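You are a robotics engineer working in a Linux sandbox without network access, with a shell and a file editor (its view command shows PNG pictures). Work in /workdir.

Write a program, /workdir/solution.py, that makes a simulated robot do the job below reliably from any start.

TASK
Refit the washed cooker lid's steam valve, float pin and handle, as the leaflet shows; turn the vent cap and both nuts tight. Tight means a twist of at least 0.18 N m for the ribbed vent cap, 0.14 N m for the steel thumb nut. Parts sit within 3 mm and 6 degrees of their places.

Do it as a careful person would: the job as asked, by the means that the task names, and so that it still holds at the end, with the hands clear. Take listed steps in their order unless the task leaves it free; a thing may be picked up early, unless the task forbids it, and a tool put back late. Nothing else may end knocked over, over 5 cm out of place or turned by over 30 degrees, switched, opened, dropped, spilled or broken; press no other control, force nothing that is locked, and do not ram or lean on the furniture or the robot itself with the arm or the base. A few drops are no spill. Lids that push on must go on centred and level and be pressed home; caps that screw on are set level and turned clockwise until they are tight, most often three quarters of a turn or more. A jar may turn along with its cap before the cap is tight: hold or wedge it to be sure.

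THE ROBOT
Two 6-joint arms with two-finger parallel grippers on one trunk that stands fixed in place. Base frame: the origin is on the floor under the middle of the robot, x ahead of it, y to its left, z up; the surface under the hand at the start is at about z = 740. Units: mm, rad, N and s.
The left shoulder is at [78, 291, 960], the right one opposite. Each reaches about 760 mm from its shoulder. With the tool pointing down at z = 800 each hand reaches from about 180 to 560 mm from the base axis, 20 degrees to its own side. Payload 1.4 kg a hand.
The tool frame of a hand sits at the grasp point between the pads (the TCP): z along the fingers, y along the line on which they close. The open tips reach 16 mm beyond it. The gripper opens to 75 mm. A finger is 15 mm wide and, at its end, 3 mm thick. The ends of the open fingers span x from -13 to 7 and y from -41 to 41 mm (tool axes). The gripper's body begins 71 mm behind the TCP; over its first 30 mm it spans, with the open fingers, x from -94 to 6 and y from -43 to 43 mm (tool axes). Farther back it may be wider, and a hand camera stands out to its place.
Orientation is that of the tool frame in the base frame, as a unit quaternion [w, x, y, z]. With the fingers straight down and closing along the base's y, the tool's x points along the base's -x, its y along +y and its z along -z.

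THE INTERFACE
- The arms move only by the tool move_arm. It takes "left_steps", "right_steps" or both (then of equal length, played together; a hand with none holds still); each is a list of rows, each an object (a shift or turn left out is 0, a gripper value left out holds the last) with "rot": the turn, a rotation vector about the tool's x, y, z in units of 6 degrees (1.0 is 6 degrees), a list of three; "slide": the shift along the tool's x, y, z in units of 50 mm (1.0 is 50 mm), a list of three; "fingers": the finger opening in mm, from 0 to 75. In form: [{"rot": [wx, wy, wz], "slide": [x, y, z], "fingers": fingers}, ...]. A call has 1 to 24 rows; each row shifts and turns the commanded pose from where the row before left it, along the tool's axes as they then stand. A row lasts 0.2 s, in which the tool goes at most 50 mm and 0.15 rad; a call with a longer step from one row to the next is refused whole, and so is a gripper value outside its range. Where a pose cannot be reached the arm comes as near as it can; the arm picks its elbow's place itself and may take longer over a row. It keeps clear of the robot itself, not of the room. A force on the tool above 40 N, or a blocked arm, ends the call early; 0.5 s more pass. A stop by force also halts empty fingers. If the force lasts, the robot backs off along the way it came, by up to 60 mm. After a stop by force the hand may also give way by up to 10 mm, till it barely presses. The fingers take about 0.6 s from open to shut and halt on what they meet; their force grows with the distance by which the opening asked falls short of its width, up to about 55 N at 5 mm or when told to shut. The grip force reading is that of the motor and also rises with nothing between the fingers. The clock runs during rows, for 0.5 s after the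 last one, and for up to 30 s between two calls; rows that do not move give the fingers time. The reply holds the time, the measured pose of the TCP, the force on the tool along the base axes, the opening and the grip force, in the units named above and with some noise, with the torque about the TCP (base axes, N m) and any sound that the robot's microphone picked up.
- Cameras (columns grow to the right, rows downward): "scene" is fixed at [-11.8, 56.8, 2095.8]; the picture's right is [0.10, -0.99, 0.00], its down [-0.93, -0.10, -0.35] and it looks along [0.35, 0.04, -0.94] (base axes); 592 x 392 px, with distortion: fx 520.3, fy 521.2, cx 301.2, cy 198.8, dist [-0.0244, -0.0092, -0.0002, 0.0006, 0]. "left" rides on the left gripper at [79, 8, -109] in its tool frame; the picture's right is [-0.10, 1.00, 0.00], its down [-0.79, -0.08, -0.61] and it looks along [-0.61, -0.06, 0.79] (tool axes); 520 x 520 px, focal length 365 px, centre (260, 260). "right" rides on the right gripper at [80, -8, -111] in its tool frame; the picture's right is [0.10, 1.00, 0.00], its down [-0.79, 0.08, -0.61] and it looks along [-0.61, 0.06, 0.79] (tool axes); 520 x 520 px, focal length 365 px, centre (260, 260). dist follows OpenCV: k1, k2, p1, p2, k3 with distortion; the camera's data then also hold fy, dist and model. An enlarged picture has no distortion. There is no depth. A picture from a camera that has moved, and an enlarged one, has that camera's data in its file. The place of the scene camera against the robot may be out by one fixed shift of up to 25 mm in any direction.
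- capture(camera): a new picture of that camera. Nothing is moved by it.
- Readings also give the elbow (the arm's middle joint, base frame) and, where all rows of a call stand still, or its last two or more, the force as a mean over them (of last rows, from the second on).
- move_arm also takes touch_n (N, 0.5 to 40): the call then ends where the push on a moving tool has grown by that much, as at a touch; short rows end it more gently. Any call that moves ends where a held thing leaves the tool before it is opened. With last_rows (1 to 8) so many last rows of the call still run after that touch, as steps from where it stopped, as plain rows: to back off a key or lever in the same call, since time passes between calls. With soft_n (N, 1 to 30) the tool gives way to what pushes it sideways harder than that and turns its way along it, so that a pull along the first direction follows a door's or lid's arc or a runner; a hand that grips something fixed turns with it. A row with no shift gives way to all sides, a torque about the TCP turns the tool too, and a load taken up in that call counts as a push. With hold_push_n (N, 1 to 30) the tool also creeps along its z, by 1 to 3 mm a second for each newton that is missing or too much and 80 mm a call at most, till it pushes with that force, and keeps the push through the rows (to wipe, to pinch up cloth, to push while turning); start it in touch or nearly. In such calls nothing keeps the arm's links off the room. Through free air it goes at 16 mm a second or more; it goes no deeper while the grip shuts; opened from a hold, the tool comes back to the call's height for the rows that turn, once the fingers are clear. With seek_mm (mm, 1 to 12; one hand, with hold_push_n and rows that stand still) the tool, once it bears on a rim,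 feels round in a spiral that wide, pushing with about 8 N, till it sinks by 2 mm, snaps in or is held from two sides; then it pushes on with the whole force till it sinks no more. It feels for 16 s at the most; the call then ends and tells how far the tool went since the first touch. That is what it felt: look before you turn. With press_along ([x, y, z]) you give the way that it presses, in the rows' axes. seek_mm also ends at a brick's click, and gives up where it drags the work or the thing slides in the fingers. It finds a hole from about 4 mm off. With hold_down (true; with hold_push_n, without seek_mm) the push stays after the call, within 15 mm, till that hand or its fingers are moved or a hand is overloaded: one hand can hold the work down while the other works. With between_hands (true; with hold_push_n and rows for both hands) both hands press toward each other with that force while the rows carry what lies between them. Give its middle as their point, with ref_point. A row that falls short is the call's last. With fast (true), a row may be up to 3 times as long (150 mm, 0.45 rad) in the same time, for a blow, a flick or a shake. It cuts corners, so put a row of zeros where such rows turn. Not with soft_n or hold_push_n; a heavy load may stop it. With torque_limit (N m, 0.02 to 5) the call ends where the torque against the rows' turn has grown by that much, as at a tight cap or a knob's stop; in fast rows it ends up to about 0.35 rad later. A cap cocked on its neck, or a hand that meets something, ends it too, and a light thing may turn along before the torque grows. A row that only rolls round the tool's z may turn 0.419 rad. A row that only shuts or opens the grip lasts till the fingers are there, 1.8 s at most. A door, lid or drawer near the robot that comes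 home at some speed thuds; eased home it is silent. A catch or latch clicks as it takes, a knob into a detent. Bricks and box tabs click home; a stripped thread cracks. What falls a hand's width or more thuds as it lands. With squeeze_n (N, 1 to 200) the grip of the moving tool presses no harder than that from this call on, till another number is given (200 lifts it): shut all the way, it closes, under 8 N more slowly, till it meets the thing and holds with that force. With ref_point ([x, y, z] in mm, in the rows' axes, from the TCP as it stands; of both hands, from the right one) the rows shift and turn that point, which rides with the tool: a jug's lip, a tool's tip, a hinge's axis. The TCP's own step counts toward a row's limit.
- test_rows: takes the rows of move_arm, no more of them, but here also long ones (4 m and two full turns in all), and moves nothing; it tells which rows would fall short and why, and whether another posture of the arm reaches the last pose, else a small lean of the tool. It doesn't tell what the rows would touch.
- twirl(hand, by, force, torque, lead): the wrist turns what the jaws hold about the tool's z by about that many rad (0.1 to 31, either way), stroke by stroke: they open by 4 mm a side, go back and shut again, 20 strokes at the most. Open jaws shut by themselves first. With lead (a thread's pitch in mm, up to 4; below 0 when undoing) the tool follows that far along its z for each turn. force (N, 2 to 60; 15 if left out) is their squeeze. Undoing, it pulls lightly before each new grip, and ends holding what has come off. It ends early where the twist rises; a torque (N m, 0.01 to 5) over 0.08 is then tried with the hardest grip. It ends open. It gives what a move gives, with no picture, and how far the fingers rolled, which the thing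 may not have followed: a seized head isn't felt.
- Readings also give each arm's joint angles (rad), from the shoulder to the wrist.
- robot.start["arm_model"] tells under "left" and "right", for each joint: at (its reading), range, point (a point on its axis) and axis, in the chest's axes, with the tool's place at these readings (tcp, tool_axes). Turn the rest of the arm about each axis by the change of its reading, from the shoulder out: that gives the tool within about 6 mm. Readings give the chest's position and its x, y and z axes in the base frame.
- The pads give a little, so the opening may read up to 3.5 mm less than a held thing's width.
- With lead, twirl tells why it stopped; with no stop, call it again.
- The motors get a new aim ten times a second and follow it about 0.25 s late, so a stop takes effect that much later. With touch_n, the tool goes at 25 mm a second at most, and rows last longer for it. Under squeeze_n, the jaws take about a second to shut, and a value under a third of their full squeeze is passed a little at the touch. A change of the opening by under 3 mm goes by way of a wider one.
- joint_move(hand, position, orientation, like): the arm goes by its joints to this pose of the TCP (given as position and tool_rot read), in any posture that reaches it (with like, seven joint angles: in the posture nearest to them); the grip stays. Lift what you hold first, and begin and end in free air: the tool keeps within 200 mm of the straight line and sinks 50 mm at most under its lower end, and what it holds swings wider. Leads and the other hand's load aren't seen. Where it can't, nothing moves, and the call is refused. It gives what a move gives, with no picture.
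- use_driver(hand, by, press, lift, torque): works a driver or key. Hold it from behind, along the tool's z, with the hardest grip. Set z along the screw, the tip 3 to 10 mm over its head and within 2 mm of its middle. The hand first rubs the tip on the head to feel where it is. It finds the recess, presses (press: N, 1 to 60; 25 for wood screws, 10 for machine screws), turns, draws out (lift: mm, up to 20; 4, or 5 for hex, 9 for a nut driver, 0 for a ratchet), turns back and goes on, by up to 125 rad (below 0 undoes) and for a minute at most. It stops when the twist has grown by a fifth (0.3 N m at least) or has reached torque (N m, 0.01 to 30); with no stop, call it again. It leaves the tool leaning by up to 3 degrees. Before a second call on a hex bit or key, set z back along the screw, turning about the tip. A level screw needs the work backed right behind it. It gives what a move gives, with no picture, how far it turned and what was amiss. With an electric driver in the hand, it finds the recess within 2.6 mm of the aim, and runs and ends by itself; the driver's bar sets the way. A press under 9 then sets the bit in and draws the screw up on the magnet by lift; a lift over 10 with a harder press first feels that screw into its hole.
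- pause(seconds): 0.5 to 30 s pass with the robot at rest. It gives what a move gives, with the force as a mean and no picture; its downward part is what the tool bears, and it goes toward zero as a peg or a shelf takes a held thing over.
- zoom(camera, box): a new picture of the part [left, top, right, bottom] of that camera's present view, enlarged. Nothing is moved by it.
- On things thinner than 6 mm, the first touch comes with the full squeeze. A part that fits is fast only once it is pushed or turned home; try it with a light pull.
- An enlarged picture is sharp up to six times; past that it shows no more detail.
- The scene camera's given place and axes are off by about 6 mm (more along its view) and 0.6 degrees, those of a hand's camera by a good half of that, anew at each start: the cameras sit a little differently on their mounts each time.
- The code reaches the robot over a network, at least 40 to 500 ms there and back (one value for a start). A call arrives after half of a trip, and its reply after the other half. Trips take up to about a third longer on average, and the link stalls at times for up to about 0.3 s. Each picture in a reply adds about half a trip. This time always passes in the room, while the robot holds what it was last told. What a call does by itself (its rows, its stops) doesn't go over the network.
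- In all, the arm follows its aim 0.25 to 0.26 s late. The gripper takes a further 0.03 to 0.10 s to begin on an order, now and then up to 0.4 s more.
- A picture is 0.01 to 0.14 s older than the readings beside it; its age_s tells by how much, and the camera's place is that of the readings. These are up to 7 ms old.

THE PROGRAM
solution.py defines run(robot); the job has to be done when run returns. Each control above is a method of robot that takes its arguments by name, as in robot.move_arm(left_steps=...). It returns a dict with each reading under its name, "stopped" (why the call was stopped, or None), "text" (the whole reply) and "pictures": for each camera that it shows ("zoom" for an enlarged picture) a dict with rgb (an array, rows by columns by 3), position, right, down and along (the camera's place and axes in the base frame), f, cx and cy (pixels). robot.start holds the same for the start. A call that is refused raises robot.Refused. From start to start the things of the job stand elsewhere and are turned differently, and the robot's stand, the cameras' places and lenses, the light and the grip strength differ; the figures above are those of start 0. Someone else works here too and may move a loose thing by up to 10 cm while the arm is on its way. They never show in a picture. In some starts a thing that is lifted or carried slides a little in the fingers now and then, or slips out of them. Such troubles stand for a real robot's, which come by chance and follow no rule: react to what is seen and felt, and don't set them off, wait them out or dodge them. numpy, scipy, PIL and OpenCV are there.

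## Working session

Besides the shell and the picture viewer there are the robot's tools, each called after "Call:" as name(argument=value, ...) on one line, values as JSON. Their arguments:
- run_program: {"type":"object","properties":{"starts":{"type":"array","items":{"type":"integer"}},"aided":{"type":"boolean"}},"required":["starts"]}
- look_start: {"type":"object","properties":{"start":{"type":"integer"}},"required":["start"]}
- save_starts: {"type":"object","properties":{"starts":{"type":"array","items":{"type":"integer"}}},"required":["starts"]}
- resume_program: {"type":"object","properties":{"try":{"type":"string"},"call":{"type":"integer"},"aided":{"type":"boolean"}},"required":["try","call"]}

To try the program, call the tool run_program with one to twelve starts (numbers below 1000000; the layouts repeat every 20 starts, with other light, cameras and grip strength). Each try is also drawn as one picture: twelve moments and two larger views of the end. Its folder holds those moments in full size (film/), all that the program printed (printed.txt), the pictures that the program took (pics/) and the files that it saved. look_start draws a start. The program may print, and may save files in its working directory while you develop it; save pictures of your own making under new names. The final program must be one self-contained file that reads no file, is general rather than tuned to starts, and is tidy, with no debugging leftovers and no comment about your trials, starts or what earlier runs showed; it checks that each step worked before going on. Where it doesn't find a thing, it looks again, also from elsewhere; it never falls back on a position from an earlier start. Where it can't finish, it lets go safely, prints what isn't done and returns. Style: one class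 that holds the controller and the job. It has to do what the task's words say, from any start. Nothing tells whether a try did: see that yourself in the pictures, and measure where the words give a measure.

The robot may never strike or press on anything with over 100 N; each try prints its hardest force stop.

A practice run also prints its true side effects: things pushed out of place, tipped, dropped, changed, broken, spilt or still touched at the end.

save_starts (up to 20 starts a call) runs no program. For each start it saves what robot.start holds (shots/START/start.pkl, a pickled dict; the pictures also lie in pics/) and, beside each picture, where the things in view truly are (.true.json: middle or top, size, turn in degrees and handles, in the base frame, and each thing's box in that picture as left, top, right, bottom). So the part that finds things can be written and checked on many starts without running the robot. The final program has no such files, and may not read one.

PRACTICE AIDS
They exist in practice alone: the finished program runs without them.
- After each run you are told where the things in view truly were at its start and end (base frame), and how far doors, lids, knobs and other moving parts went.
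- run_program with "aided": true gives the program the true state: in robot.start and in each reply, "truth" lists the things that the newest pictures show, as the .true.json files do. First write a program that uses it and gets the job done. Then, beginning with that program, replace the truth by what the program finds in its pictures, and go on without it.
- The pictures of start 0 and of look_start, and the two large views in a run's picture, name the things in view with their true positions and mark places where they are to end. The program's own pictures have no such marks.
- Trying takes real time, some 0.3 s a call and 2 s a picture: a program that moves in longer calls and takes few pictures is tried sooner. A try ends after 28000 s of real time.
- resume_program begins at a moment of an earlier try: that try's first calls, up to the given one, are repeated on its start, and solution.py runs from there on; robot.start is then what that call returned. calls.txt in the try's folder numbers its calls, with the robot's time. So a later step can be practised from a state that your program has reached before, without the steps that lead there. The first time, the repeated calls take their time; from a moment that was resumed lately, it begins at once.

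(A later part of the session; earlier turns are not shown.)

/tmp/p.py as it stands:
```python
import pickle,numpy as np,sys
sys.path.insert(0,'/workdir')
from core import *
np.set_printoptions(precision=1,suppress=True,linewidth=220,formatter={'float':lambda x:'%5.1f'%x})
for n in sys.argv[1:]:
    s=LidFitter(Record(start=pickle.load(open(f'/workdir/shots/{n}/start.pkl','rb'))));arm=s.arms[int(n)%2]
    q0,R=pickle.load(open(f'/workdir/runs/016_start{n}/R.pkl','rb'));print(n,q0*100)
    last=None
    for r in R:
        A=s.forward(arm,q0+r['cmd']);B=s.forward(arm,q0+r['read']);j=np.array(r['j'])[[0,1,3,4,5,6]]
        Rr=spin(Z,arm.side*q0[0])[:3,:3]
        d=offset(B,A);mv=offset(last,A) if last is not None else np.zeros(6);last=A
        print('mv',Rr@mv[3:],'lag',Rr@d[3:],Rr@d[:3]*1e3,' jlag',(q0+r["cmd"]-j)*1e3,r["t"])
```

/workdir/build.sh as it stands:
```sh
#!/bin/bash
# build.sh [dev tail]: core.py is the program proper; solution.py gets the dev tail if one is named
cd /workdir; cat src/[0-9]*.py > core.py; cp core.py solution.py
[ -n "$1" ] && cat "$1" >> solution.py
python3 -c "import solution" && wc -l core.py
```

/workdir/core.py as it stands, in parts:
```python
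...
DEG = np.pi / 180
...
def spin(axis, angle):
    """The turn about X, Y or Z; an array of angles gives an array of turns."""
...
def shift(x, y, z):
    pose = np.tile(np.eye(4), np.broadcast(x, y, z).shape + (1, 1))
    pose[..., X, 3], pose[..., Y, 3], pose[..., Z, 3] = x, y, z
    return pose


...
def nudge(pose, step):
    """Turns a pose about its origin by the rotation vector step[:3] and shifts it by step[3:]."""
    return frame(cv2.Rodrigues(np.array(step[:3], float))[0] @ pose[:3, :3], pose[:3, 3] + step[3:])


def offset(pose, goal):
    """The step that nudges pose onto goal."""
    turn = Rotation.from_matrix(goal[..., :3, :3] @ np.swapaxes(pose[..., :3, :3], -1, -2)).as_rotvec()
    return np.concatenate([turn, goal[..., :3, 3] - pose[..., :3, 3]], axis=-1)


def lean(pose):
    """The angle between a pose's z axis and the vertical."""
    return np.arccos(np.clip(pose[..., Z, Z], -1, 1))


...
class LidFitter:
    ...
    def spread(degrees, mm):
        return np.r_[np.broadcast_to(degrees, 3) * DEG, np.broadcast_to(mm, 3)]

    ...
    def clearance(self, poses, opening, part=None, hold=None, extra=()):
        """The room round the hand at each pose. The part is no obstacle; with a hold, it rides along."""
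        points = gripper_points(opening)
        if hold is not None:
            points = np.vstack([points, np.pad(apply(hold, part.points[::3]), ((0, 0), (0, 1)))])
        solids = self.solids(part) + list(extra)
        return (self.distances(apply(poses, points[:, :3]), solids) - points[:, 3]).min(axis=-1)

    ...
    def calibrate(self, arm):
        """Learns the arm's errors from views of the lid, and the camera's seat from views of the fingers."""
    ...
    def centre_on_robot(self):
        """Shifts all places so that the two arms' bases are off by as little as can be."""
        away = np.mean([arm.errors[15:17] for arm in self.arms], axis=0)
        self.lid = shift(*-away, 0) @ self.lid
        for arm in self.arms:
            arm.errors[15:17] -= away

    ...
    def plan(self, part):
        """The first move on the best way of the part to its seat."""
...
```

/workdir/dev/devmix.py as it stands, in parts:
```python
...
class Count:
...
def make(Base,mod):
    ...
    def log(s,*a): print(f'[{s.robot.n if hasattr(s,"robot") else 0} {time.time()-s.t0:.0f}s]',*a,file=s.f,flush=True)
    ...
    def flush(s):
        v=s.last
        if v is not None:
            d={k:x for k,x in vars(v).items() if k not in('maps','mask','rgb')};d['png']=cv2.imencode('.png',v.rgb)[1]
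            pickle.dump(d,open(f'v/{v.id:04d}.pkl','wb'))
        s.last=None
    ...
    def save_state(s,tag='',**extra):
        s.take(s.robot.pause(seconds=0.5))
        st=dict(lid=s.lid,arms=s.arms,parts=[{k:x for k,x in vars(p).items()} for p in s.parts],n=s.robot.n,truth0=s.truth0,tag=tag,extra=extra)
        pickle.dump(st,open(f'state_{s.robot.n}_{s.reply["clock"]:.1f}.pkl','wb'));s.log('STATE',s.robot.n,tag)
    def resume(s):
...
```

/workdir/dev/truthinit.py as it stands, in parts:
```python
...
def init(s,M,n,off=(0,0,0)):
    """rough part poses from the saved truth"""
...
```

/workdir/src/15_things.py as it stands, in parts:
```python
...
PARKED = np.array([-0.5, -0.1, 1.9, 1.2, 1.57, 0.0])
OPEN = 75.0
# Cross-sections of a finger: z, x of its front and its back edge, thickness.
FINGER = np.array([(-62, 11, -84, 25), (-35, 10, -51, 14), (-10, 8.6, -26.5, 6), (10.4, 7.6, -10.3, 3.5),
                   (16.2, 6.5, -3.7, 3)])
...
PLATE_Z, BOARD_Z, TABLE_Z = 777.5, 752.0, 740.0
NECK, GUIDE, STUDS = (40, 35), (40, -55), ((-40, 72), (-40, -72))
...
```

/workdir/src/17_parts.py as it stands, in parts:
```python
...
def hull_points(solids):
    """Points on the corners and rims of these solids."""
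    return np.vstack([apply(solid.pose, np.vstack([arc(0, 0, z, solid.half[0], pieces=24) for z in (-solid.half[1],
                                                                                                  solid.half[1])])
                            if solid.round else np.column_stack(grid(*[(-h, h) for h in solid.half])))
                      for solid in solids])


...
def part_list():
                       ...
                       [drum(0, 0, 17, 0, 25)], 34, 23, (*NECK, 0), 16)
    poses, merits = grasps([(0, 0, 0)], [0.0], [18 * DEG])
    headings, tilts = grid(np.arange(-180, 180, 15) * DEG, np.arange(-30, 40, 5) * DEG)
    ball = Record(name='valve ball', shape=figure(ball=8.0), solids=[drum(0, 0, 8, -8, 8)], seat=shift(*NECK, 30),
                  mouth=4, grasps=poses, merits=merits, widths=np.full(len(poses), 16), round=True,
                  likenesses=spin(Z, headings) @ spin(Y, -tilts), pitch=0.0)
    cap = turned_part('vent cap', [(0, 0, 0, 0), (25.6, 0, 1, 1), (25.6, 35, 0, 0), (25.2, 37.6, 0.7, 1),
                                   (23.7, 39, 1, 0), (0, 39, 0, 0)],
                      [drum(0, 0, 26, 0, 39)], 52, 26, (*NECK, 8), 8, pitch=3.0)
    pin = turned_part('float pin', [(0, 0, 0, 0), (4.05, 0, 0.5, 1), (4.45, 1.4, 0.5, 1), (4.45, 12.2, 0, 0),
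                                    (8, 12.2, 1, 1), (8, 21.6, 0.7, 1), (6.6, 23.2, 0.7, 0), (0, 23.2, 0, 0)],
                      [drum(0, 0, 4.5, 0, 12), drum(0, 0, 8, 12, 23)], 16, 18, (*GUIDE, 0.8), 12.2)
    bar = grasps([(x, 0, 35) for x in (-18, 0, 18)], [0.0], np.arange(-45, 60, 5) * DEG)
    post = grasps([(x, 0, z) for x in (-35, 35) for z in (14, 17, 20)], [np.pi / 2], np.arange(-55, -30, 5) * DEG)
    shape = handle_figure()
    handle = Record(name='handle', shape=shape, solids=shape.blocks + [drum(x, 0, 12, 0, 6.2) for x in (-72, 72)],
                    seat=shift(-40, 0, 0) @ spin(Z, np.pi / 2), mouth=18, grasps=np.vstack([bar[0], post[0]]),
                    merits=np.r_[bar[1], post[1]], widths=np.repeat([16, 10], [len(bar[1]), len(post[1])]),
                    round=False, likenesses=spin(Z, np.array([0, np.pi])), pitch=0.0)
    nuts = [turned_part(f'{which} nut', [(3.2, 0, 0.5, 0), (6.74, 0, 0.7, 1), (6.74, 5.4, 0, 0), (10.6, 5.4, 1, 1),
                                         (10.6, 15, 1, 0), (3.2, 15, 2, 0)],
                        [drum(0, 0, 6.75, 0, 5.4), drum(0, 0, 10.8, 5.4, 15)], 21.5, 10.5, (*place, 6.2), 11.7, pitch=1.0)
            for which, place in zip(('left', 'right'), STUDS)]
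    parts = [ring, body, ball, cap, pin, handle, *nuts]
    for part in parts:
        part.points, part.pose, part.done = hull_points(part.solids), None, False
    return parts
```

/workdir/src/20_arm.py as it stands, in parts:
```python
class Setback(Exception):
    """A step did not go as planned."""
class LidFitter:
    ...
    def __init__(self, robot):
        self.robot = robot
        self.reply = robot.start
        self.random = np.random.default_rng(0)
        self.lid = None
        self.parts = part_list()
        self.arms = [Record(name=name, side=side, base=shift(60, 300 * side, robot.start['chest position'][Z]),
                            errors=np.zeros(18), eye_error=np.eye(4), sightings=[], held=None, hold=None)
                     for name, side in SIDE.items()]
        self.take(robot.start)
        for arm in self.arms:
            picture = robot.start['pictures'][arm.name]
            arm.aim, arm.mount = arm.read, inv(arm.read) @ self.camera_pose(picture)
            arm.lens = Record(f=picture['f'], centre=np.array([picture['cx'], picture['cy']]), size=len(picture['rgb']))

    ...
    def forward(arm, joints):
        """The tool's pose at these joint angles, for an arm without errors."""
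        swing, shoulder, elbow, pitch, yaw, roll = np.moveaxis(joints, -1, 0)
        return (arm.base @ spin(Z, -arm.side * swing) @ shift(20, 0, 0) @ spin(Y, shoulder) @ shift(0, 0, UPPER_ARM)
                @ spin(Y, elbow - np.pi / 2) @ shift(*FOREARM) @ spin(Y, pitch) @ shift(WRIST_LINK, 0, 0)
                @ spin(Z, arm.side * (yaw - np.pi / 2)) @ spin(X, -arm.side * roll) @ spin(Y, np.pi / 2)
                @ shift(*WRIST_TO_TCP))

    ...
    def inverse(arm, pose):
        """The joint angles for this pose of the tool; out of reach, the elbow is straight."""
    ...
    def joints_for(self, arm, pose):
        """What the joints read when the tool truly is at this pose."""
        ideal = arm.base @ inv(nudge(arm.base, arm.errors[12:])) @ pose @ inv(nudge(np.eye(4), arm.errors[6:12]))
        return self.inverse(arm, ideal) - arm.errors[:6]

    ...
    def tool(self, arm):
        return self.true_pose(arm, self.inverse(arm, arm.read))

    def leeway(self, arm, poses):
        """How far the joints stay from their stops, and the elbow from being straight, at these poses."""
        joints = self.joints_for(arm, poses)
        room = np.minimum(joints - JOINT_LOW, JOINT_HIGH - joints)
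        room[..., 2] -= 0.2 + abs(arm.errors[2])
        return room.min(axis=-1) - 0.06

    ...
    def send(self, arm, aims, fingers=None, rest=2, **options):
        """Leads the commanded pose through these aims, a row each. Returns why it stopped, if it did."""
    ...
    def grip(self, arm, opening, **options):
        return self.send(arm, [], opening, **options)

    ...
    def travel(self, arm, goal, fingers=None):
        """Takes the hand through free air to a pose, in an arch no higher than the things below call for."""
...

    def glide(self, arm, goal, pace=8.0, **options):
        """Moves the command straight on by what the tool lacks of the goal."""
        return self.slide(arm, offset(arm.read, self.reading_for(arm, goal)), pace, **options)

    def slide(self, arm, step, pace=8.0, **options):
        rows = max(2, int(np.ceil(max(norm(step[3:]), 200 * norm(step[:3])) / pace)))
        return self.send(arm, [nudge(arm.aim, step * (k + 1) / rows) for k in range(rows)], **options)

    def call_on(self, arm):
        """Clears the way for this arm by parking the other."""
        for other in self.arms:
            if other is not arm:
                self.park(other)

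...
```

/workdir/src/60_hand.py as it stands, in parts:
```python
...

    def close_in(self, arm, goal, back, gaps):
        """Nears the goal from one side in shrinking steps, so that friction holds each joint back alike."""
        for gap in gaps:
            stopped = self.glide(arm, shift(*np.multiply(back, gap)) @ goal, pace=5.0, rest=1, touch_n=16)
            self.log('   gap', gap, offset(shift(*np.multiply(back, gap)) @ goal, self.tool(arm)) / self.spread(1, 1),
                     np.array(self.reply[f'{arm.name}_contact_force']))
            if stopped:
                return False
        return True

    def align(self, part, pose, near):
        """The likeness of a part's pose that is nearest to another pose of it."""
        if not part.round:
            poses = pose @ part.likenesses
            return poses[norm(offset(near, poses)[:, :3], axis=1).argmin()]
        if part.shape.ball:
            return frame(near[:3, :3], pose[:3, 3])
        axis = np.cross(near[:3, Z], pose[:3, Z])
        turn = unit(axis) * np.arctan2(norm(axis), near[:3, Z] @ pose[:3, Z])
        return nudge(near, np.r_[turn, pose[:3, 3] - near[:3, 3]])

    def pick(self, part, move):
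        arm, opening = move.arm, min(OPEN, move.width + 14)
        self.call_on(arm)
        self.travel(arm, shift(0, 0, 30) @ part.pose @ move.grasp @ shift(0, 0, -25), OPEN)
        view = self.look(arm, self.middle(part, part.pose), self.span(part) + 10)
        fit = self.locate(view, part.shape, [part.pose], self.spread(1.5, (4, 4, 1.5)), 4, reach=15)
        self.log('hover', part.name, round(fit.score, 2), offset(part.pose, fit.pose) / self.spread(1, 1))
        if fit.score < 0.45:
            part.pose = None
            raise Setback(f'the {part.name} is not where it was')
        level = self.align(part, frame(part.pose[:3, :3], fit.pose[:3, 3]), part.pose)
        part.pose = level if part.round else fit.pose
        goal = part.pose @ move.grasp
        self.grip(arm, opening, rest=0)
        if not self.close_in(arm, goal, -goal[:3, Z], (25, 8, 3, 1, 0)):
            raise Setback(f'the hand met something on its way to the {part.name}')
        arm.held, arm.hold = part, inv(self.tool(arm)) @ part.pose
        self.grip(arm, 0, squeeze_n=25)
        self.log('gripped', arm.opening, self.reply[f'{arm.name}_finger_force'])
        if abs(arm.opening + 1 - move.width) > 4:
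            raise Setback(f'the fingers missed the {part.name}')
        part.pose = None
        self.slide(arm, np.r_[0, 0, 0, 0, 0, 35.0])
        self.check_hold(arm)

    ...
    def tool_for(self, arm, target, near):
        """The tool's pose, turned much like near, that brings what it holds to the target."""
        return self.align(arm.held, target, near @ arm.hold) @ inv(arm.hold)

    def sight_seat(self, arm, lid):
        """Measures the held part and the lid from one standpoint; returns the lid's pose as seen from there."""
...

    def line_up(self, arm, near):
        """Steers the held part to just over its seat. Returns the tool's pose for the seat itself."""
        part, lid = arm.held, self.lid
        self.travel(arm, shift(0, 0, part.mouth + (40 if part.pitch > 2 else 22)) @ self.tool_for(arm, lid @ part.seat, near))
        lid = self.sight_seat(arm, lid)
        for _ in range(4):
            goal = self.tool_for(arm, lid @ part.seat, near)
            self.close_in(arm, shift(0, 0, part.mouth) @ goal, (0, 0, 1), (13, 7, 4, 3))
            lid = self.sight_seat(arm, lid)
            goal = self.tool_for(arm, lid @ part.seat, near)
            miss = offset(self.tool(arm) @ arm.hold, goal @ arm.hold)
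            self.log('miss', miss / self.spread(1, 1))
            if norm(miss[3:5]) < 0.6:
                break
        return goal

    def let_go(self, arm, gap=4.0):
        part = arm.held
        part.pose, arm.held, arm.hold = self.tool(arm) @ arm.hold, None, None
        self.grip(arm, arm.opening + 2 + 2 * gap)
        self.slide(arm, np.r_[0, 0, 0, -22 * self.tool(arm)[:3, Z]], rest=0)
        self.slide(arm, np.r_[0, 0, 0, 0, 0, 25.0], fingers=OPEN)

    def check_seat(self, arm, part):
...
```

```bash
cd /workdir; sed -i 's/015_/016_/; s/jlag.,(q0+r\[.cmd.\]-j)\*1e3)/jlag'"'"',(q0+r["cmd"]-j)*1e3,r["t"])/' /tmp/p.py; cat runs/016_start0/log.txt; python3 /tmp/p.py 0
```

```text
[53 60s]   CALL move_arm stopped: stopped in row 3 (left hand): the force on the tool changed by as much as was asked; the commanded pose now lies on the row's line, as far along as the tool got | ["left joints allow a turn about the tool's z of: [2.094, -1.92]", "stopped in row 3 (left hand): the force on the tool changed by as much as was asked; the commanded pose now lies on the row's line, as far along as the tool got"]
[54 61s]   CALL move_arm stopped: stopped in row 2 (left hand): the force on the tool changed by as much as was asked; the commanded pose now lies on the row's line, as far along as the tool got | ["left joints allow a turn about the tool's z of: [2.094, -1.92]", "stopped in row 2 (left hand): the force on the tool changed by as much as was asked; the commanded pose now lies on the row's line, as far along as the tool got"]
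[55 62s]   CALL move_arm stopped: stopped in row 2 (left hand): the force on the tool changed by as much as was asked; the commanded pose now lies on the row's line, as far along as the tool got | ["left joints allow a turn about the tool's z of: [2.094, -1.92]", "stopped in row 2 (left hand): the force on the tool changed by as much as was asked; the commanded pose now lies on the row's line, as far along as the tool got"]
[56 63s]   CALL move_arm stopped: stopped in row 2 (left hand): the force on the tool changed by as much as was asked; the commanded pose now lies on the row's line, as far along as the tool got | ["left joints allow a turn about the tool's z of: [2.094, -1.92]", "stopped in row 2 (left hand): the force on the tool changed by as much as was asked; the commanded pose now lies on the row's line, as far along as the tool got"]
[57 64s]   CALL move_arm stopped: stopped in row 2 (left hand): the force on the tool changed by as much as was asked; the commanded pose now lies on the row's line, as far along as the tool got | ["left joints allow a turn about the tool's z of: [2.094, -1.92]", "stopped in row 2 (left hand): the force on the tool changed by as much as was asked; the commanded pose now lies on the row's line, as far along as the tool got"]
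[58 65s]   CALL move_arm stopped: stopped in row 1 (left hand): the force on the tool changed by as much as was asked; the commanded pose now lies on the row's line, as far along as the tool got | ["left joints allow a turn about the tool's z of: [2.094, -1.92]", "stopped in row 1 (left hand): the force on the tool changed by as much as was asked; the commanded pose now lies on the row's line, as far along as the tool got"]
[59 66s]   CALL move_arm stopped: stopped in row 1 (left hand): the force on the tool changed by as much as was asked; the commanded pose now lies on the row's line, as far along as the tool got | ["left joints allow a turn about the tool's z of: [2.094, -1.92]", "stopped in row 1 (left hand): the force on the tool changed by as much as was asked; the commanded pose now lies on the row's line, as far along as the tool got"]
[60 67s]   CALL move_arm stopped: stopped in row 1 (left hand): the force on the tool changed by as much as was asked; the commanded pose now lies on the row's line, as far along as the tool got | ["left joints allow a turn about the tool's z of: [2.094, -1.92]", "stopped in row 1 (left hand): the force on the tool changed by as much as was asked; the commanded pose now lies on the row's line, as far along as the tool got"]
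0 [ 54.0  96.2  60.4  96.5 157.1   0.0]
mv [  0.0   0.0   0.0] lag [ -0.1  -2.5   3.9] [  4.5  -5.9   4.0]  jlag [  6.4  -5.0  -2.8   2.5   9.8   7.0] 10.7
mv [ -3.7  -3.9  -4.8] lag [ -0.7  -1.4   1.0] [  6.3   0.6   2.4]  jlag [  4.4   0.0  -4.8   7.5   9.8   3.0] 12.2
mv [ -0.0  -0.0  -0.1] lag [ -0.3  -1.5  -0.6] [  5.8   2.8   2.5]  jlag [  4.6   2.2  -1.0   1.8  10.1   3.3] 13.2
mv [ -0.0  -0.0  -0.1] lag [  0.6  -1.0   1.6] [  1.1  -3.0   2.8]  jlag [  2.7   2.3  -8.1   2.1   3.4   3.6] 14.3
mv [ -0.0  -0.0  -0.1] lag [  0.5  -1.2   1.4] [  1.2  -2.7   3.0]  jlag [  2.9   2.5  -8.3   2.4   3.7   3.9] 15.4
mv [ -0.0  -0.0  -0.1] lag [  0.3  -1.3   1.3] [  1.3  -2.4   3.3]  jlag [  3.0   2.6  -8.4   2.7   4.0   4.2] 16.5
mv [ -0.0  -0.0  -0.1] lag [  0.3  -1.3   1.1] [  1.4  -2.1   3.6]  jlag [  3.2   2.8  -8.6   3.0   4.3   4.5] 17.5
mv [ -0.0  -0.0  -0.1] lag [ -0.9  -0.9  -1.8] [ -0.3   4.2   3.9]  jlag [  1.3   0.9   5.3   0.3   4.6   4.8] 18.6
mv [ -0.0  -0.0  -0.1] lag [ -0.7  -1.0  -1.4] [ -0.2   4.5   4.2]  jlag [  3.5  -0.9   5.1  -1.4   4.9   5.1] 19.7
mv [ -0.0  -0.0  -0.1] lag [ -0.8  -1.1  -1.4] [ -0.1   4.8   4.5]  jlag [  3.6  -0.8   5.0  -1.1   5.2   5.4] 20.8
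mv [ -0.3  -0.3  -0.4] lag [ -0.0  -1.3   2.1] [  1.1  -2.0   5.5]  jlag [  2.5   0.1  -6.9   4.7   7.0   7.2] 21.8
mv [ -0.3  -0.3  -0.4] lag [  0.4  -1.3   0.9] [  4.6  -4.0   1.3]  jlag [  3.4  -1.0  -1.8  -0.5   4.8   2.0] 22.9
mv [ -0.3  -0.3  -0.4] lag [  0.4  -1.9   3.9] [  4.1  -5.2   1.9]  jlag [  4.3   1.9 -16.7   9.3   6.6   4.8] 24.0
mv [ -0.3  -0.3  -0.3] lag [  0.2  -1.8   3.3] [  4.7  -3.5   3.5]  jlag [  5.2   2.8 -17.6  11.1   8.4   5.6] 25.1
mv [ -0.3  -0.3  -0.3] lag [  1.8  -2.4   2.5] [ -0.2  -6.1  -1.1]  jlag [  5.1   8.7 -24.5   9.9   2.2   1.4] 26.2
mv [ -0.3  -0.3  -0.3] lag [  0.7  -1.5  -0.7] [  2.8   0.9   1.7]  jlag [  4.0   9.6 -16.4   7.7   5.0   3.2] 27.3
mv [ -0.3  -0.3  -0.3] lag [  1.0  -2.0   1.4] [  2.9  -2.2   2.5]  jlag [  4.9   9.5 -24.3  13.5   6.8   5.0] 28.3
mv [ -0.3  -0.3  -0.3] lag [  1.0  -2.0   2.9] [  2.9  -4.8   3.8]  jlag [  5.8  10.4 -28.2  17.3   8.6   6.8] 29.4
mv [ -1.9  -1.9  -2.3] lag [  1.2  -2.2  -0.8] [ -1.1  -1.5   6.6]  jlag [  4.8  12.4 -22.2  10.3   5.6   8.8] 30.5
mv [ -1.9  -1.9  -2.2] lag [  1.1  -1.5  -1.0] [  3.7   2.4   1.7]  jlag [  5.8  11.4 -16.2   6.3   6.6   2.8] 31.6
mv [ -1.9  -1.9  -2.2] lag [  1.4  -1.1  -2.7] [  0.9   1.4   6.5]  jlag [  2.8  12.4 -13.2   2.3   6.6   6.8] 32.7
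mv [ -2.0  -1.8  -2.2] lag [  2.1  -2.0   0.2] [  3.1  -2.8   5.8]  jlag [  4.8  18.4 -35.2  14.3   7.6   7.8] 33.8
mv [ -2.0  -1.8  -2.1] lag [  0.3  -1.3  -2.7] [  0.8   5.1   7.8]  jlag [  3.8  17.4 -23.2  14.3   6.6   7.8] 34.9
mv [ -2.0  -1.8  -2.1] lag [  1.1  -1.3  -0.8] [  0.1   1.6   2.1]  jlag [  2.8  18.4 -31.2  14.3   2.6   3.8] 36.0
mv [ -2.0  -1.8  -2.0] lag [ -0.4  -1.3  -2.7] [  5.6   4.3   6.7]  jlag [  3.8  11.4 -15.2  10.3  10.6   7.8] 37.0
mv [ -2.0  -1.7  -2.0] lag [ -0.4  -0.1  -1.1] [  3.1   2.5   7.3]  jlag [  2.8   2.4   1.8  -0.7   7.6   6.8] 38.1
mv [ -2.0  -1.7  -2.0] lag [  2.2  -1.6   5.6] [  7.0 -15.3   4.8]  jlag [  5.8  -0.6 -18.2   4.3  10.6   6.8] 40.6
mv [ -2.0  -1.7  -1.9] lag [  0.6  -0.9   0.7] [  3.8  -5.4   1.8]  jlag [  2.8  -1.6   1.8  -2.7   4.6   2.8] 43.1
mv [ -2.1  -1.7  -1.9] lag [  1.7  -0.9   5.2] [  5.9  -8.6   4.9]  jlag [  3.8  15.4 -47.2  27.3   9.6   6.8] 45.6
mv [ -2.1  -1.6  -1.8] lag [  2.2  -0.9   4.5] [  1.8  -3.9   5.1]  jlag [  2.8  28.4 -71.2  39.3   4.6   6.8] 48.1
mv [ -2.1  -1.6  -1.8] lag [  1.5  -0.8   3.7] [  4.0  -7.8   1.4]  jlag [  2.8  14.4 -42.2  21.3   7.6   2.8] 50.6
mv [ -2.1  -1.6  -1.7] lag [  0.4  -0.5   0.9] [ 10.6   0.5   6.4]  jlag [  3.8  19.4 -41.2  24.3  12.6   5.8] 53.1
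mv [ -2.1  -1.6  -1.7] lag [  0.7  -1.0   3.4] [  4.2  -3.1   2.7]  jlag [  2.8  16.4 -45.2  27.3   5.6   5.8] 55.7
mv [ -2.1  -1.5  -1.7] lag [ -0.1  -0.5   4.1] [  7.4  -7.6   7.1]  jlag [  3.8  -5.6  -6.2   6.3  10.6   6.8] 58.2
mv [  2.1   1.5   1.7] lag [ -0.7  -0.2  -2.2] [  1.5   3.2  -4.8]  jlag [  1.8  -6.6  20.8 -10.7   0.6  -5.2] 59.1
mv [  2.1   1.6   1.7] lag [  1.8   1.1   3.5] [ -1.4  -8.1  -3.2]  jlag [ -1.2   1.4 -16.2   5.3  -1.4  -4.2] 60.0
mv [  2.1   1.6   1.7] lag [  1.5   0.4   2.3] [ -3.3  -8.2  -4.1]  jlag [ -2.2  -2.6  -3.2  -3.7  -4.4  -4.2] 60.9
mv [  2.1   1.6   1.8] lag [  1.0   1.3   2.3] [ -3.8  -3.6  -8.5]  jlag [ -4.2   0.4 -10.2   4.3  -7.4  -9.2] 61.8
mv [  2.1   1.6   1.8] lag [  1.0   1.2   0.7] [ -0.8  -4.5  -0.3]  jlag [ -2.2  -2.6   2.8  -6.7  -0.4  -4.2] 62.6
mv [  2.1   1.7   1.9] lag [  0.9   0.9   2.3] [ -2.0  -5.2  -1.5]  jlag [ -2.2  -1.6  -6.2   1.3  -2.4  -2.2] 63.5
mv [  2.0   1.7   1.9] lag [  1.2   1.4   1.5] [ -3.2 -10.2  -5.2]  jlag [ -3.2 -14.6  21.8 -19.7  -5.4  -7.2] 64.4
mv [  2.0   1.7   2.0] lag [  0.8   1.2   3.8] [ -2.9  -6.7  -8.1]  jlag [ -4.2  -8.6   3.8  -3.7  -6.4 -10.2] 65.2
mv [  2.0   1.7   2.0] lag [  1.5   0.6   4.1] [ -2.6  -7.4  -5.0]  jlag [ -1.2   3.4 -20.2   8.3  -4.4  -6.2] 66.1
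mv [  2.0   1.8   2.0] lag [  0.5   1.4   1.7] [ -1.1  -5.4  -1.0]  jlag [ -4.2  -2.6  -0.2  -1.7  -2.4  -3.2] 67.0
mv [  2.0   1.8   2.1] lag [ -0.4   1.3   0.8] [ -1.1  -2.5  -0.0]  jlag [ -3.2 -10.6  17.8 -10.7  -2.4  -2.2] 67.9
mv [  2.0   1.8   2.1] lag [  0.9   1.2   5.4] [  0.3 -12.7  -4.4]  jlag [ -2.2  -7.6  -4.2   0.3  -2.4  -6.2] 68.8
mv [  2.0   1.8   2.2] lag [ -0.2   1.1   0.5] [ -0.8   2.6  -4.5]  jlag [ -2.2   3.4 -10.2   7.3  -5.4  -5.2] 69.6
mv [  1.9   1.9   2.2] lag [  0.7   0.7   0.6] [  0.0  -3.3  -2.0]  jlag [ -1.2  -2.6   2.8  -5.7  -2.4  -2.2] 70.5
mv [  1.9   1.9   2.2] lag [  1.2   3.2  -0.6] [ -5.3  -3.2  -7.2]  jlag [ -7.2   0.4   3.8  -7.7 -10.4 -10.2] 71.8
mv [  1.9   1.9   2.3] lag [  3.3   4.0   5.4] [ -4.1 -18.5 -10.1]  jlag [-10.2  -3.6  -9.2  -7.7 -13.4 -15.2] 73.0
mv [  1.9   1.9   2.3] lag [  4.7   5.4   9.0] [ -5.7 -21.8  -8.5]  jlag [-12.2  16.4 -61.2  24.3 -15.4 -17.2] 74.1
mv [  1.9   1.9   2.4] lag [  7.5   8.2  14.1] [ -7.3 -21.2 -17.1]  jlag [-18.2  43.4 -130.2  63.3 -23.4 -29.2] 75.2
mv [  1.8   2.0   2.4] lag [  8.3  10.1  16.1] [ -4.0 -12.4 -13.1]  jlag [-23.2  68.4 -190.2 106.3 -21.4 -29.2] 76.5
mv [  1.8   2.0   2.4] lag [ 11.1  11.7  18.7] [ -4.9 -21.3 -20.9]  jlag [-27.2  71.4 -200.2 105.3 -30.4 -37.2] 77.6
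mv [  1.8   2.0   2.5] lag [ 10.0  12.4  19.1] [ -8.1 -28.1 -28.5]  jlag [-29.2  55.4 -169.2  84.3 -38.4 -44.2] 78.9
mv [  1.8   2.0   2.5] lag [ 10.5  13.2  18.7] [-10.8 -36.0 -37.1]  jlag [-34.2  43.4 -141.2  58.3 -49.4 -52.2] 80.0
```

```bash
cd /workdir; python3 - <<'EOF'
import re
s=open('src/20_arm.py').read()
s=s.replace("errors=np.zeros(18), eye_error=np.eye(4), sightings=[], held=None, hold=None)","errors=np.zeros(18), eye_error=np.eye(4), sightings=[], sag=np.zeros(6), held=None, hold=None)")
a=s.index("    def glide(");b=s.index("    def call_on(")
s=s[:a]+'''    def follow(self, arm, poses, fingers=None, rest=1, **options):
        """Leads the tool through these poses, each joint by as much more as friction holds it back."""
        joints = self.joints_for(arm, np.array(poses))
        steps = np.diff(joints, axis=0, prepend=self.inverse(arm, arm.read)[None])
        lead = PLAY * np.clip(steps / 0.002, -1, 1)
        aims = np.vstack([self.inverse(arm, arm.aim), joints + arm.sag + lead])
        rows = [self.forward(arm, np.linspace(one, other, int(np.abs(other - one).max() / 0.055) + 2)[1:])
                for one, other in zip(aims, aims[1:])]
        stopped = self.send(arm, np.vstack(rows), fingers, rest, **options)
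        if stopped and not options:
            raise Setback(f'the {arm.name} hand was stopped: {stopped}')
        return stopped

    def glide(self, arm, goal, pace=7.0, **options):
        """Takes the tool straight to the goal."""
        start = self.tool(arm)
        step = offset(start, goal)
        rows = int(max(norm(step[3:]), 200 * norm(step[:3])) / pace) + 1
        return self.follow(arm, [nudge(start, step * (k + 1) / rows) for k in range(rows)], **options)

    def steer(self, arm, goal, across, up, tries=4):
        """Brings the tool through free air to within these distances of the goal, learning how the joints sag."""
        for _ in range(tries):
            self.glide(arm, goal)
            miss = offset(self.tool(arm), goal)
            lack = self.joints_for(arm, goal) - self.inverse(arm, arm.read)
            self.log('   steer', miss / self.spread(1, 1), 'sag', arm.sag * 1e3)
            arm.sag = np.clip(arm.sag + 0.4 * np.clip(lack, -0.008, 0.008), -0.025, 0.025)
            if norm(miss[3:5]) < across and abs(miss[5]) < up:
                return True
        return False

'''+s[b:]
open('src/20_arm.py','w').write(s)
s=open('src/15_things.py').read()
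s=s.replace("OPEN = 75.0\n","OPEN = 75.0\nPLAY = 0.0045\n")
open('src/15_things.py','w').write(s)
s=open('src/60_hand.py').read()
a=s.index("    def close_in(");b=s.index("    def align(")
s=s[:a]+s[b:]
s=s.replace('''        if not self.close_in(arm, goal, -goal[:3, Z], (25, 8, 3, 1, 0)):
            raise Setback(f'the hand met something on its way to the {part.name}')
''','''        self.steer(arm, goal @ shift(0, 0, -25), 2, 3, 2)
        self.steer(arm, goal @ shift(0, 0, -8), 1.5, 2, 2)
        self.steer(arm, goal, 1.2, 1.2)
''')
s=s.replace("self.grip(arm, 0, squeeze_n=25)","self.grip(arm, 0, squeeze_n=200)")
s=s.replace("self.slide(arm, np.r_[0, 0, 0, 0, 0, 35.0])","self.glide(arm, shift(0, 0, 35) @ self.tool(arm))")
a=s.index("    def line_up(");b=s.index("    def let_go(")
s=s[:a]+'''    def line_up(self, arm, near):
        """Steers the held part to just over its seat. Returns the tool's pose for the seat itself."""
        part, lid = arm.held, self.lid
        over = shift(0, 0, part.mouth + part.berth)
        self.travel(arm, shift(0, 0, 18) @ over @ self.tool_for(arm, lid @ part.seat, near))
        lid = self.sight_seat(arm, lid)
        goal = self.tool_for(arm, lid @ part.seat, near)
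        self.steer(arm, shift(0, 0, 8) @ over @ goal, 2, 3, 2)
        for _ in range(3):
            self.steer(arm, over @ goal, 0.7, 2)
            lid = self.sight_seat(arm, lid)
            goal = self.tool_for(arm, lid @ part.seat, near)
            miss = offset(self.tool(arm) @ arm.hold, goal @ arm.hold)
            self.log('miss', miss / self.spread(1, 1))
            if norm(miss[3:5]) < 1.2 and norm(miss[:3]) < 1.5 * DEG:
                break
        return goal

'''+s[b:]
s=s.replace("self.slide(arm, np.r_[0, 0, 0, -22 * self.tool(arm)[:3, Z]], rest=0)","self.glide(arm, self.tool(arm) @ shift(0, 0, -22))")
s=s.replace("self.slide(arm, np.r_[0, 0, 0, 0, 0, 25.0], fingers=OPEN)","self.glide(arm, shift(0, 0, 25) @ self.tool(arm), fingers=OPEN)")
open('src/60_hand.py','w').write(s)
s=open('src/17_parts.py').read()
s=s.replace("part.points, part.pose, part.done = hull_points(part.solids), None, False","part.points, part.pose, part.done = hull_points(part.solids), None, False\n        part.berth = 5")
s=s.replace("(*NECK, 8), 8, pitch=3.0)","(*NECK, 8), 30, pitch=3.0)")
open('src/17_parts.py','w').write(s)
EOF
cat > dev/t_c.py <<'EOF'

import sys,os,re,traceback; sys.path.insert(0,'/workdir/dev')
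import devmix,truthinit
def run(robot):
    s=devmix.make(LidFitter,globals())(robot);n=int(re.search(r'start(\d+)',os.getcwd())[1]);V=n//20
    def tr(k): return str([(x['centre'],x['yaw'],x['tilt']) for x in s.truth or [] if k in x['name'].split()])
    try:
        if not s.resume():
            for arm in s.arms[::-1]: s.step='cal';s.calibrate(arm)
            s.centre_on_robot()
            truthinit.init(s,globals(),n,s.lid[:3,3]-(*truthinit.LIDS[n%20],PLATE_Z))
        for part in (s.parts[4:7] if V%2 else s.parts[:4]):
            if part.done: continue
            s.save_state(part.name);s.step=part.name;key=part.name.split()[-1]
            move=s.plan(part);arm=move.arm;h=arm.name;s.log('PLAN',part.name,arm.name,move.final,move.value,lean(move.tool)/DEG)
            s.pick(part,move)
            goal=s.line_up(arm,move.tool)
            def rep(tag):
                lid=s.sight_seat(arm,s.lid);P=s.tool(arm)@arm.hold;G=s.align(part,lid@part.seat,P)
                s.log(tag,offset(G,P)/s.spread(1,1),'lag',offset(arm.read,arm.aim)/s.spread(1,1),'F',np.array(s.reply[h+'_contact_force']),'M',np.array(s.reply[h+'_moment']),tr(key))
            if part.pitch:
                if part.pitch>2: s.steer(arm,shift(0,0,22)@goal,.7,3,2)
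                s.steer(arm,shift(0,0,15)@goal,.6,2);rep('OVER');s.save_state('over',goal=goal)
                s.glide(arm,shift(0,0,4)@goal,3);rep('DOWN')
                s.glide(arm,shift(0,0,-3)@goal,3);rep('DOWN2');s.save_state('down',goal=goal)
                c=(goal@arm.hold)[:3,3]
                def about(a): return shift(*c)@spin(Z,a)@shift(*-c)
                A=np.arange(-120,121,5)*DEG;P=shift(0,0,4)@about(A)@goal
                ok=(s.leeway(arm,P)>0)&(s.clearance(P,move.width+8,part)>0);s.log(A[ok]/DEG)
                lo=A[ok].min();a=0
                while a>lo+1e-3:
                    b=max(lo,a-25*DEG);s.follow(arm,[shift(0,0,-3)@about(x)@goal for x in np.linspace(a,b,6)[1:]]);a=b;rep('TURN %.0f'%(a/DEG))
                s.save_state('turned',goal=goal,a=a)
                break
            s.glide(arm,shift(0,0,-1)@goal,3);rep('DOWN')
            s.let_go(arm);s.check_seat(arm,part);s.log(tr(key));part.done=True;part.pose=s.lid@part.seat
    except Exception: s.log(traceback.format_exc())
    finally: s.flush()
EOF
./build.sh dev/t_c.py
```

```text
979 core.py
```

Call:
run_program(starts=[1,21,6,26], aided=true)

```text
start 1: the program ran to its end; ended at 321 s after 236 calls; force stops 0; side effects: rl cap is still touched; picture: runs/017_start1/film.png
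truly, at the start (base frame, mm): orange sealing ring middle [598.0, 134.0, 756.0], turned -119.0 degrees; steam valve body middle [354.0, 288.0, 754.0], turned 135.0 degrees; steel valve ball middle [357.0, 378.0, 748.0], turned 177.0 degrees; red float pin middle [392.0, 236.0, 751.0], turned 0.0 degrees; bow handle middle [510.0, -198.0, 772.0], turned 0.0 degrees; ribbed vent cap middle [614.0, 318.0, 771.0], turned -139.0 degrees; steel thumb nut middle [388.0, -223.0, 747.0], turned -8.0 degrees; steel thumb nut middle [589.0, -255.0, 759.0], turned -141.0 degrees; spare cooker lid middle [515.0, -33.0, 776.0], turned -90.0 degrees; grey work board middle [560.0, 97.0, 755.0], turned -90.0 degrees
truly, at the end (base frame, mm): orange sealing ring middle [556.0, 1.0, 782.0], turned -135.0 degrees; red float pin middle [392.0, 236.0, 751.0], turned 0.0 degrees; bow handle middle [510.0, -198.0, 772.0], turned 0.0 degrees; ribbed vent cap middle [556.0, 1.0, 809.0], turned 166.0 degrees; steel thumb nut middle [388.0, -223.0, 747.0], turned -8.0 degrees; steel thumb nut middle [589.0, -255.0, 759.0], turned -141.0 degrees; spare cooker lid middle [515.0, -33.0, 776.0], turned -90.0 degrees; grey work board middle [560.0, 97.0, 755.0], turned -90.0 degrees; lid leaflet middle [827.0, 110.0, 873.0], turned -89.0 degrees

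start 21: the program ran to its end; ended at 318 s after 180 calls; force stops 0; side effects: rl nut0 is still touched; picture: runs/017_start21/film.png
truly, at the start (base frame, mm): orange sealing ring middle [598.0, 134.0, 756.0], turned -119.0 degrees; steam valve body middle [354.0, 288.0, 754.0], turned 135.0 degrees; steel valve ball middle [357.0, 378.0, 748.0], turned 177.0 degrees; red float pin middle [392.0, 236.0, 751.0], turned 0.0 degrees; bow handle middle [510.0, -198.0, 772.0], turned 0.0 degrees; ribbed vent cap middle [614.0, 318.0, 771.0], turned -139.0 degrees; steel thumb nut middle [388.0, -223.0, 747.0], turned -8.0 degrees; steel thumb nut middle [589.0, -255.0, 759.0], turned -141.0 degrees; spare cooker lid middle [515.0, -33.0, 776.0], turned -90.0 degrees; grey work board middle [560.0, 97.0, 755.0], turned -90.0 degrees
truly, at the end (base frame, mm): orange sealing ring middle [598.0, 134.0, 756.0], turned -119.0 degrees; steam valve body middle [354.0, 288.0, 754.0], turned 135.0 degrees; red float pin middle [555.0, -88.0, 790.0], turned -44.0 degrees; bow handle middle [475.0, -32.0, 798.0], turned 90.0 degrees; ribbed vent cap middle [614.0, 318.0, 771.0], turned -140.0 degrees; steel thumb nut middle [484.0, 38.0, 799.0], turned -72.0 degrees; steel thumb nut middle [589.0, -255.0, 759.0], turned -141.0 degrees; spare cooker lid middle [515.0, -33.0, 776.0], turned -90.0 degrees; grey work board middle [560.0, 97.0, 755.0], turned -90.0 degrees; lid leaflet middle [827.0, 110.0, 873.0], turned -89.0 degrees

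start 6: the program ran to its end; ended at 345 s after 203 calls; force stops 0; side effects: rl cap is still touched; picture: runs/017_start6/film.png
truly, at the start (base frame, mm): orange sealing ring middle [261.0, 394.0, 744.0], turned 170.0 degrees; steam valve body middle [501.0, 509.0, 766.0], turned 122.0 degrees; steel valve ball middle [488.0, 324.0, 760.0], turned 18.0 degrees; red float pin middle [574.0, 523.0, 763.0], turned -179.0 degrees; bow handle middle [609.0, -137.0, 772.0], turned -119.0 degrees; ribbed vent cap middle [364.0, 347.0, 759.0], turned 45.0 degrees; steel thumb nut middle [418.0, -108.0, 759.0], turned 175.0 degrees; steel thumb nut middle [380.0, -38.0, 747.0], turned -17.0 degrees; spare cooker lid middle [515.0, 67.0, 776.0], turned -90.0 degrees; grey work board middle [560.0, 197.0, 755.0], turned -90.0 degrees
truly, at the end (base frame, mm): orange sealing ring middle [555.0, 101.0, 782.0], turned -166.0 degrees; bow handle middle [609.0, -137.0, 772.0], turned -119.0 degrees; ribbed vent cap middle [555.0, 101.0, 809.0], turned -34.0 degrees; steel thumb nut middle [418.0, -108.0, 759.0], turned 175.0 degrees; steel thumb nut middle [380.0, -38.0, 747.0], turned -17.0 degrees; spare cooker lid middle [515.0, 67.0, 776.0], turned -90.0 degrees; grey work board middle [560.0, 197.0, 755.0], turned -90.0 degrees; lid leaflet middle [825.0, 197.0, 873.0], turned -90.0 degrees; power strip switch middle [395.0, -698.0, 781.0], turned to 12.0 degrees (shut -12.0, open 12.0); rice cooker cord middle [97.0, -755.0, 769.0]
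truly, parts that move: power strip switch turns from -12 (shut) to 12 (open) degrees: 12 at the start, 12 to 12 on the way, 12 at the end

start 26: the program ran to its end; ended at 315 s after 188 calls; force stops 0; side effects: rl nut1 is still touched; picture: runs/017_start26/film.png
truly, at the start (base frame, mm): orange sealing ring middle [261.0, 394.0, 744.0], turned 170.0 degrees; steam valve body middle [501.0, 509.0, 766.0], turned 122.0 degrees; steel valve ball middle [488.0, 324.0, 760.0], turned 18.0 degrees; red float pin middle [574.0, 523.0, 763.0], turned -179.0 degrees; bow handle middle [609.0, -137.0, 772.0], turned -119.0 degrees; ribbed vent cap middle [364.0, 347.0, 759.0], turned 45.0 degrees; steel thumb nut middle [418.0, -108.0, 759.0], turned 175.0 degrees; steel thumb nut middle [380.0, -38.0, 747.0], turned -17.0 degrees; spare cooker lid middle [515.0, 67.0, 776.0], turned -90.0 degrees; grey work board middle [560.0, 197.0, 755.0], turned -90.0 degrees
truly, at the end (base frame, mm): orange sealing ring middle [261.0, 394.0, 744.0], turned 170.0 degrees; steam valve body middle [501.0, 509.0, 766.0], turned 122.0 degrees; red float pin middle [555.0, 13.0, 790.0], turned 109.0 degrees; bow handle middle [475.0, 68.0, 798.0], turned -90.0 degrees; ribbed vent cap middle [364.0, 347.0, 759.0], turned 45.0 degrees; steel thumb nut middle [418.0, -108.0, 759.0], turned 175.0 degrees; steel thumb nut middle [473.0, 130.0, 798.0], turned -107.0 degrees; spare cooker lid middle [515.0, 67.0, 776.0], turned -90.0 degrees; grey work board middle [560.0, 197.0, 755.0], turned -90.0 degrees; lid leaflet middle [825.0, 197.0, 873.0], turned -90.0 degrees; rice cooker plug middle [228.0, -698.0, 778.0], turned -90.0 degrees; power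 strip switch middle [395.0, -698.0, 781.0], turned to 12.0 degrees (shut -12.0, open 12.0); rice cooker cord middle [97.0, -755.0, 769.0]
truly, parts that move: power strip switch turns from -12 (shut) to 12 (open) degrees: 12 at the start, 12 to 12 on the way, 12 at the end
```

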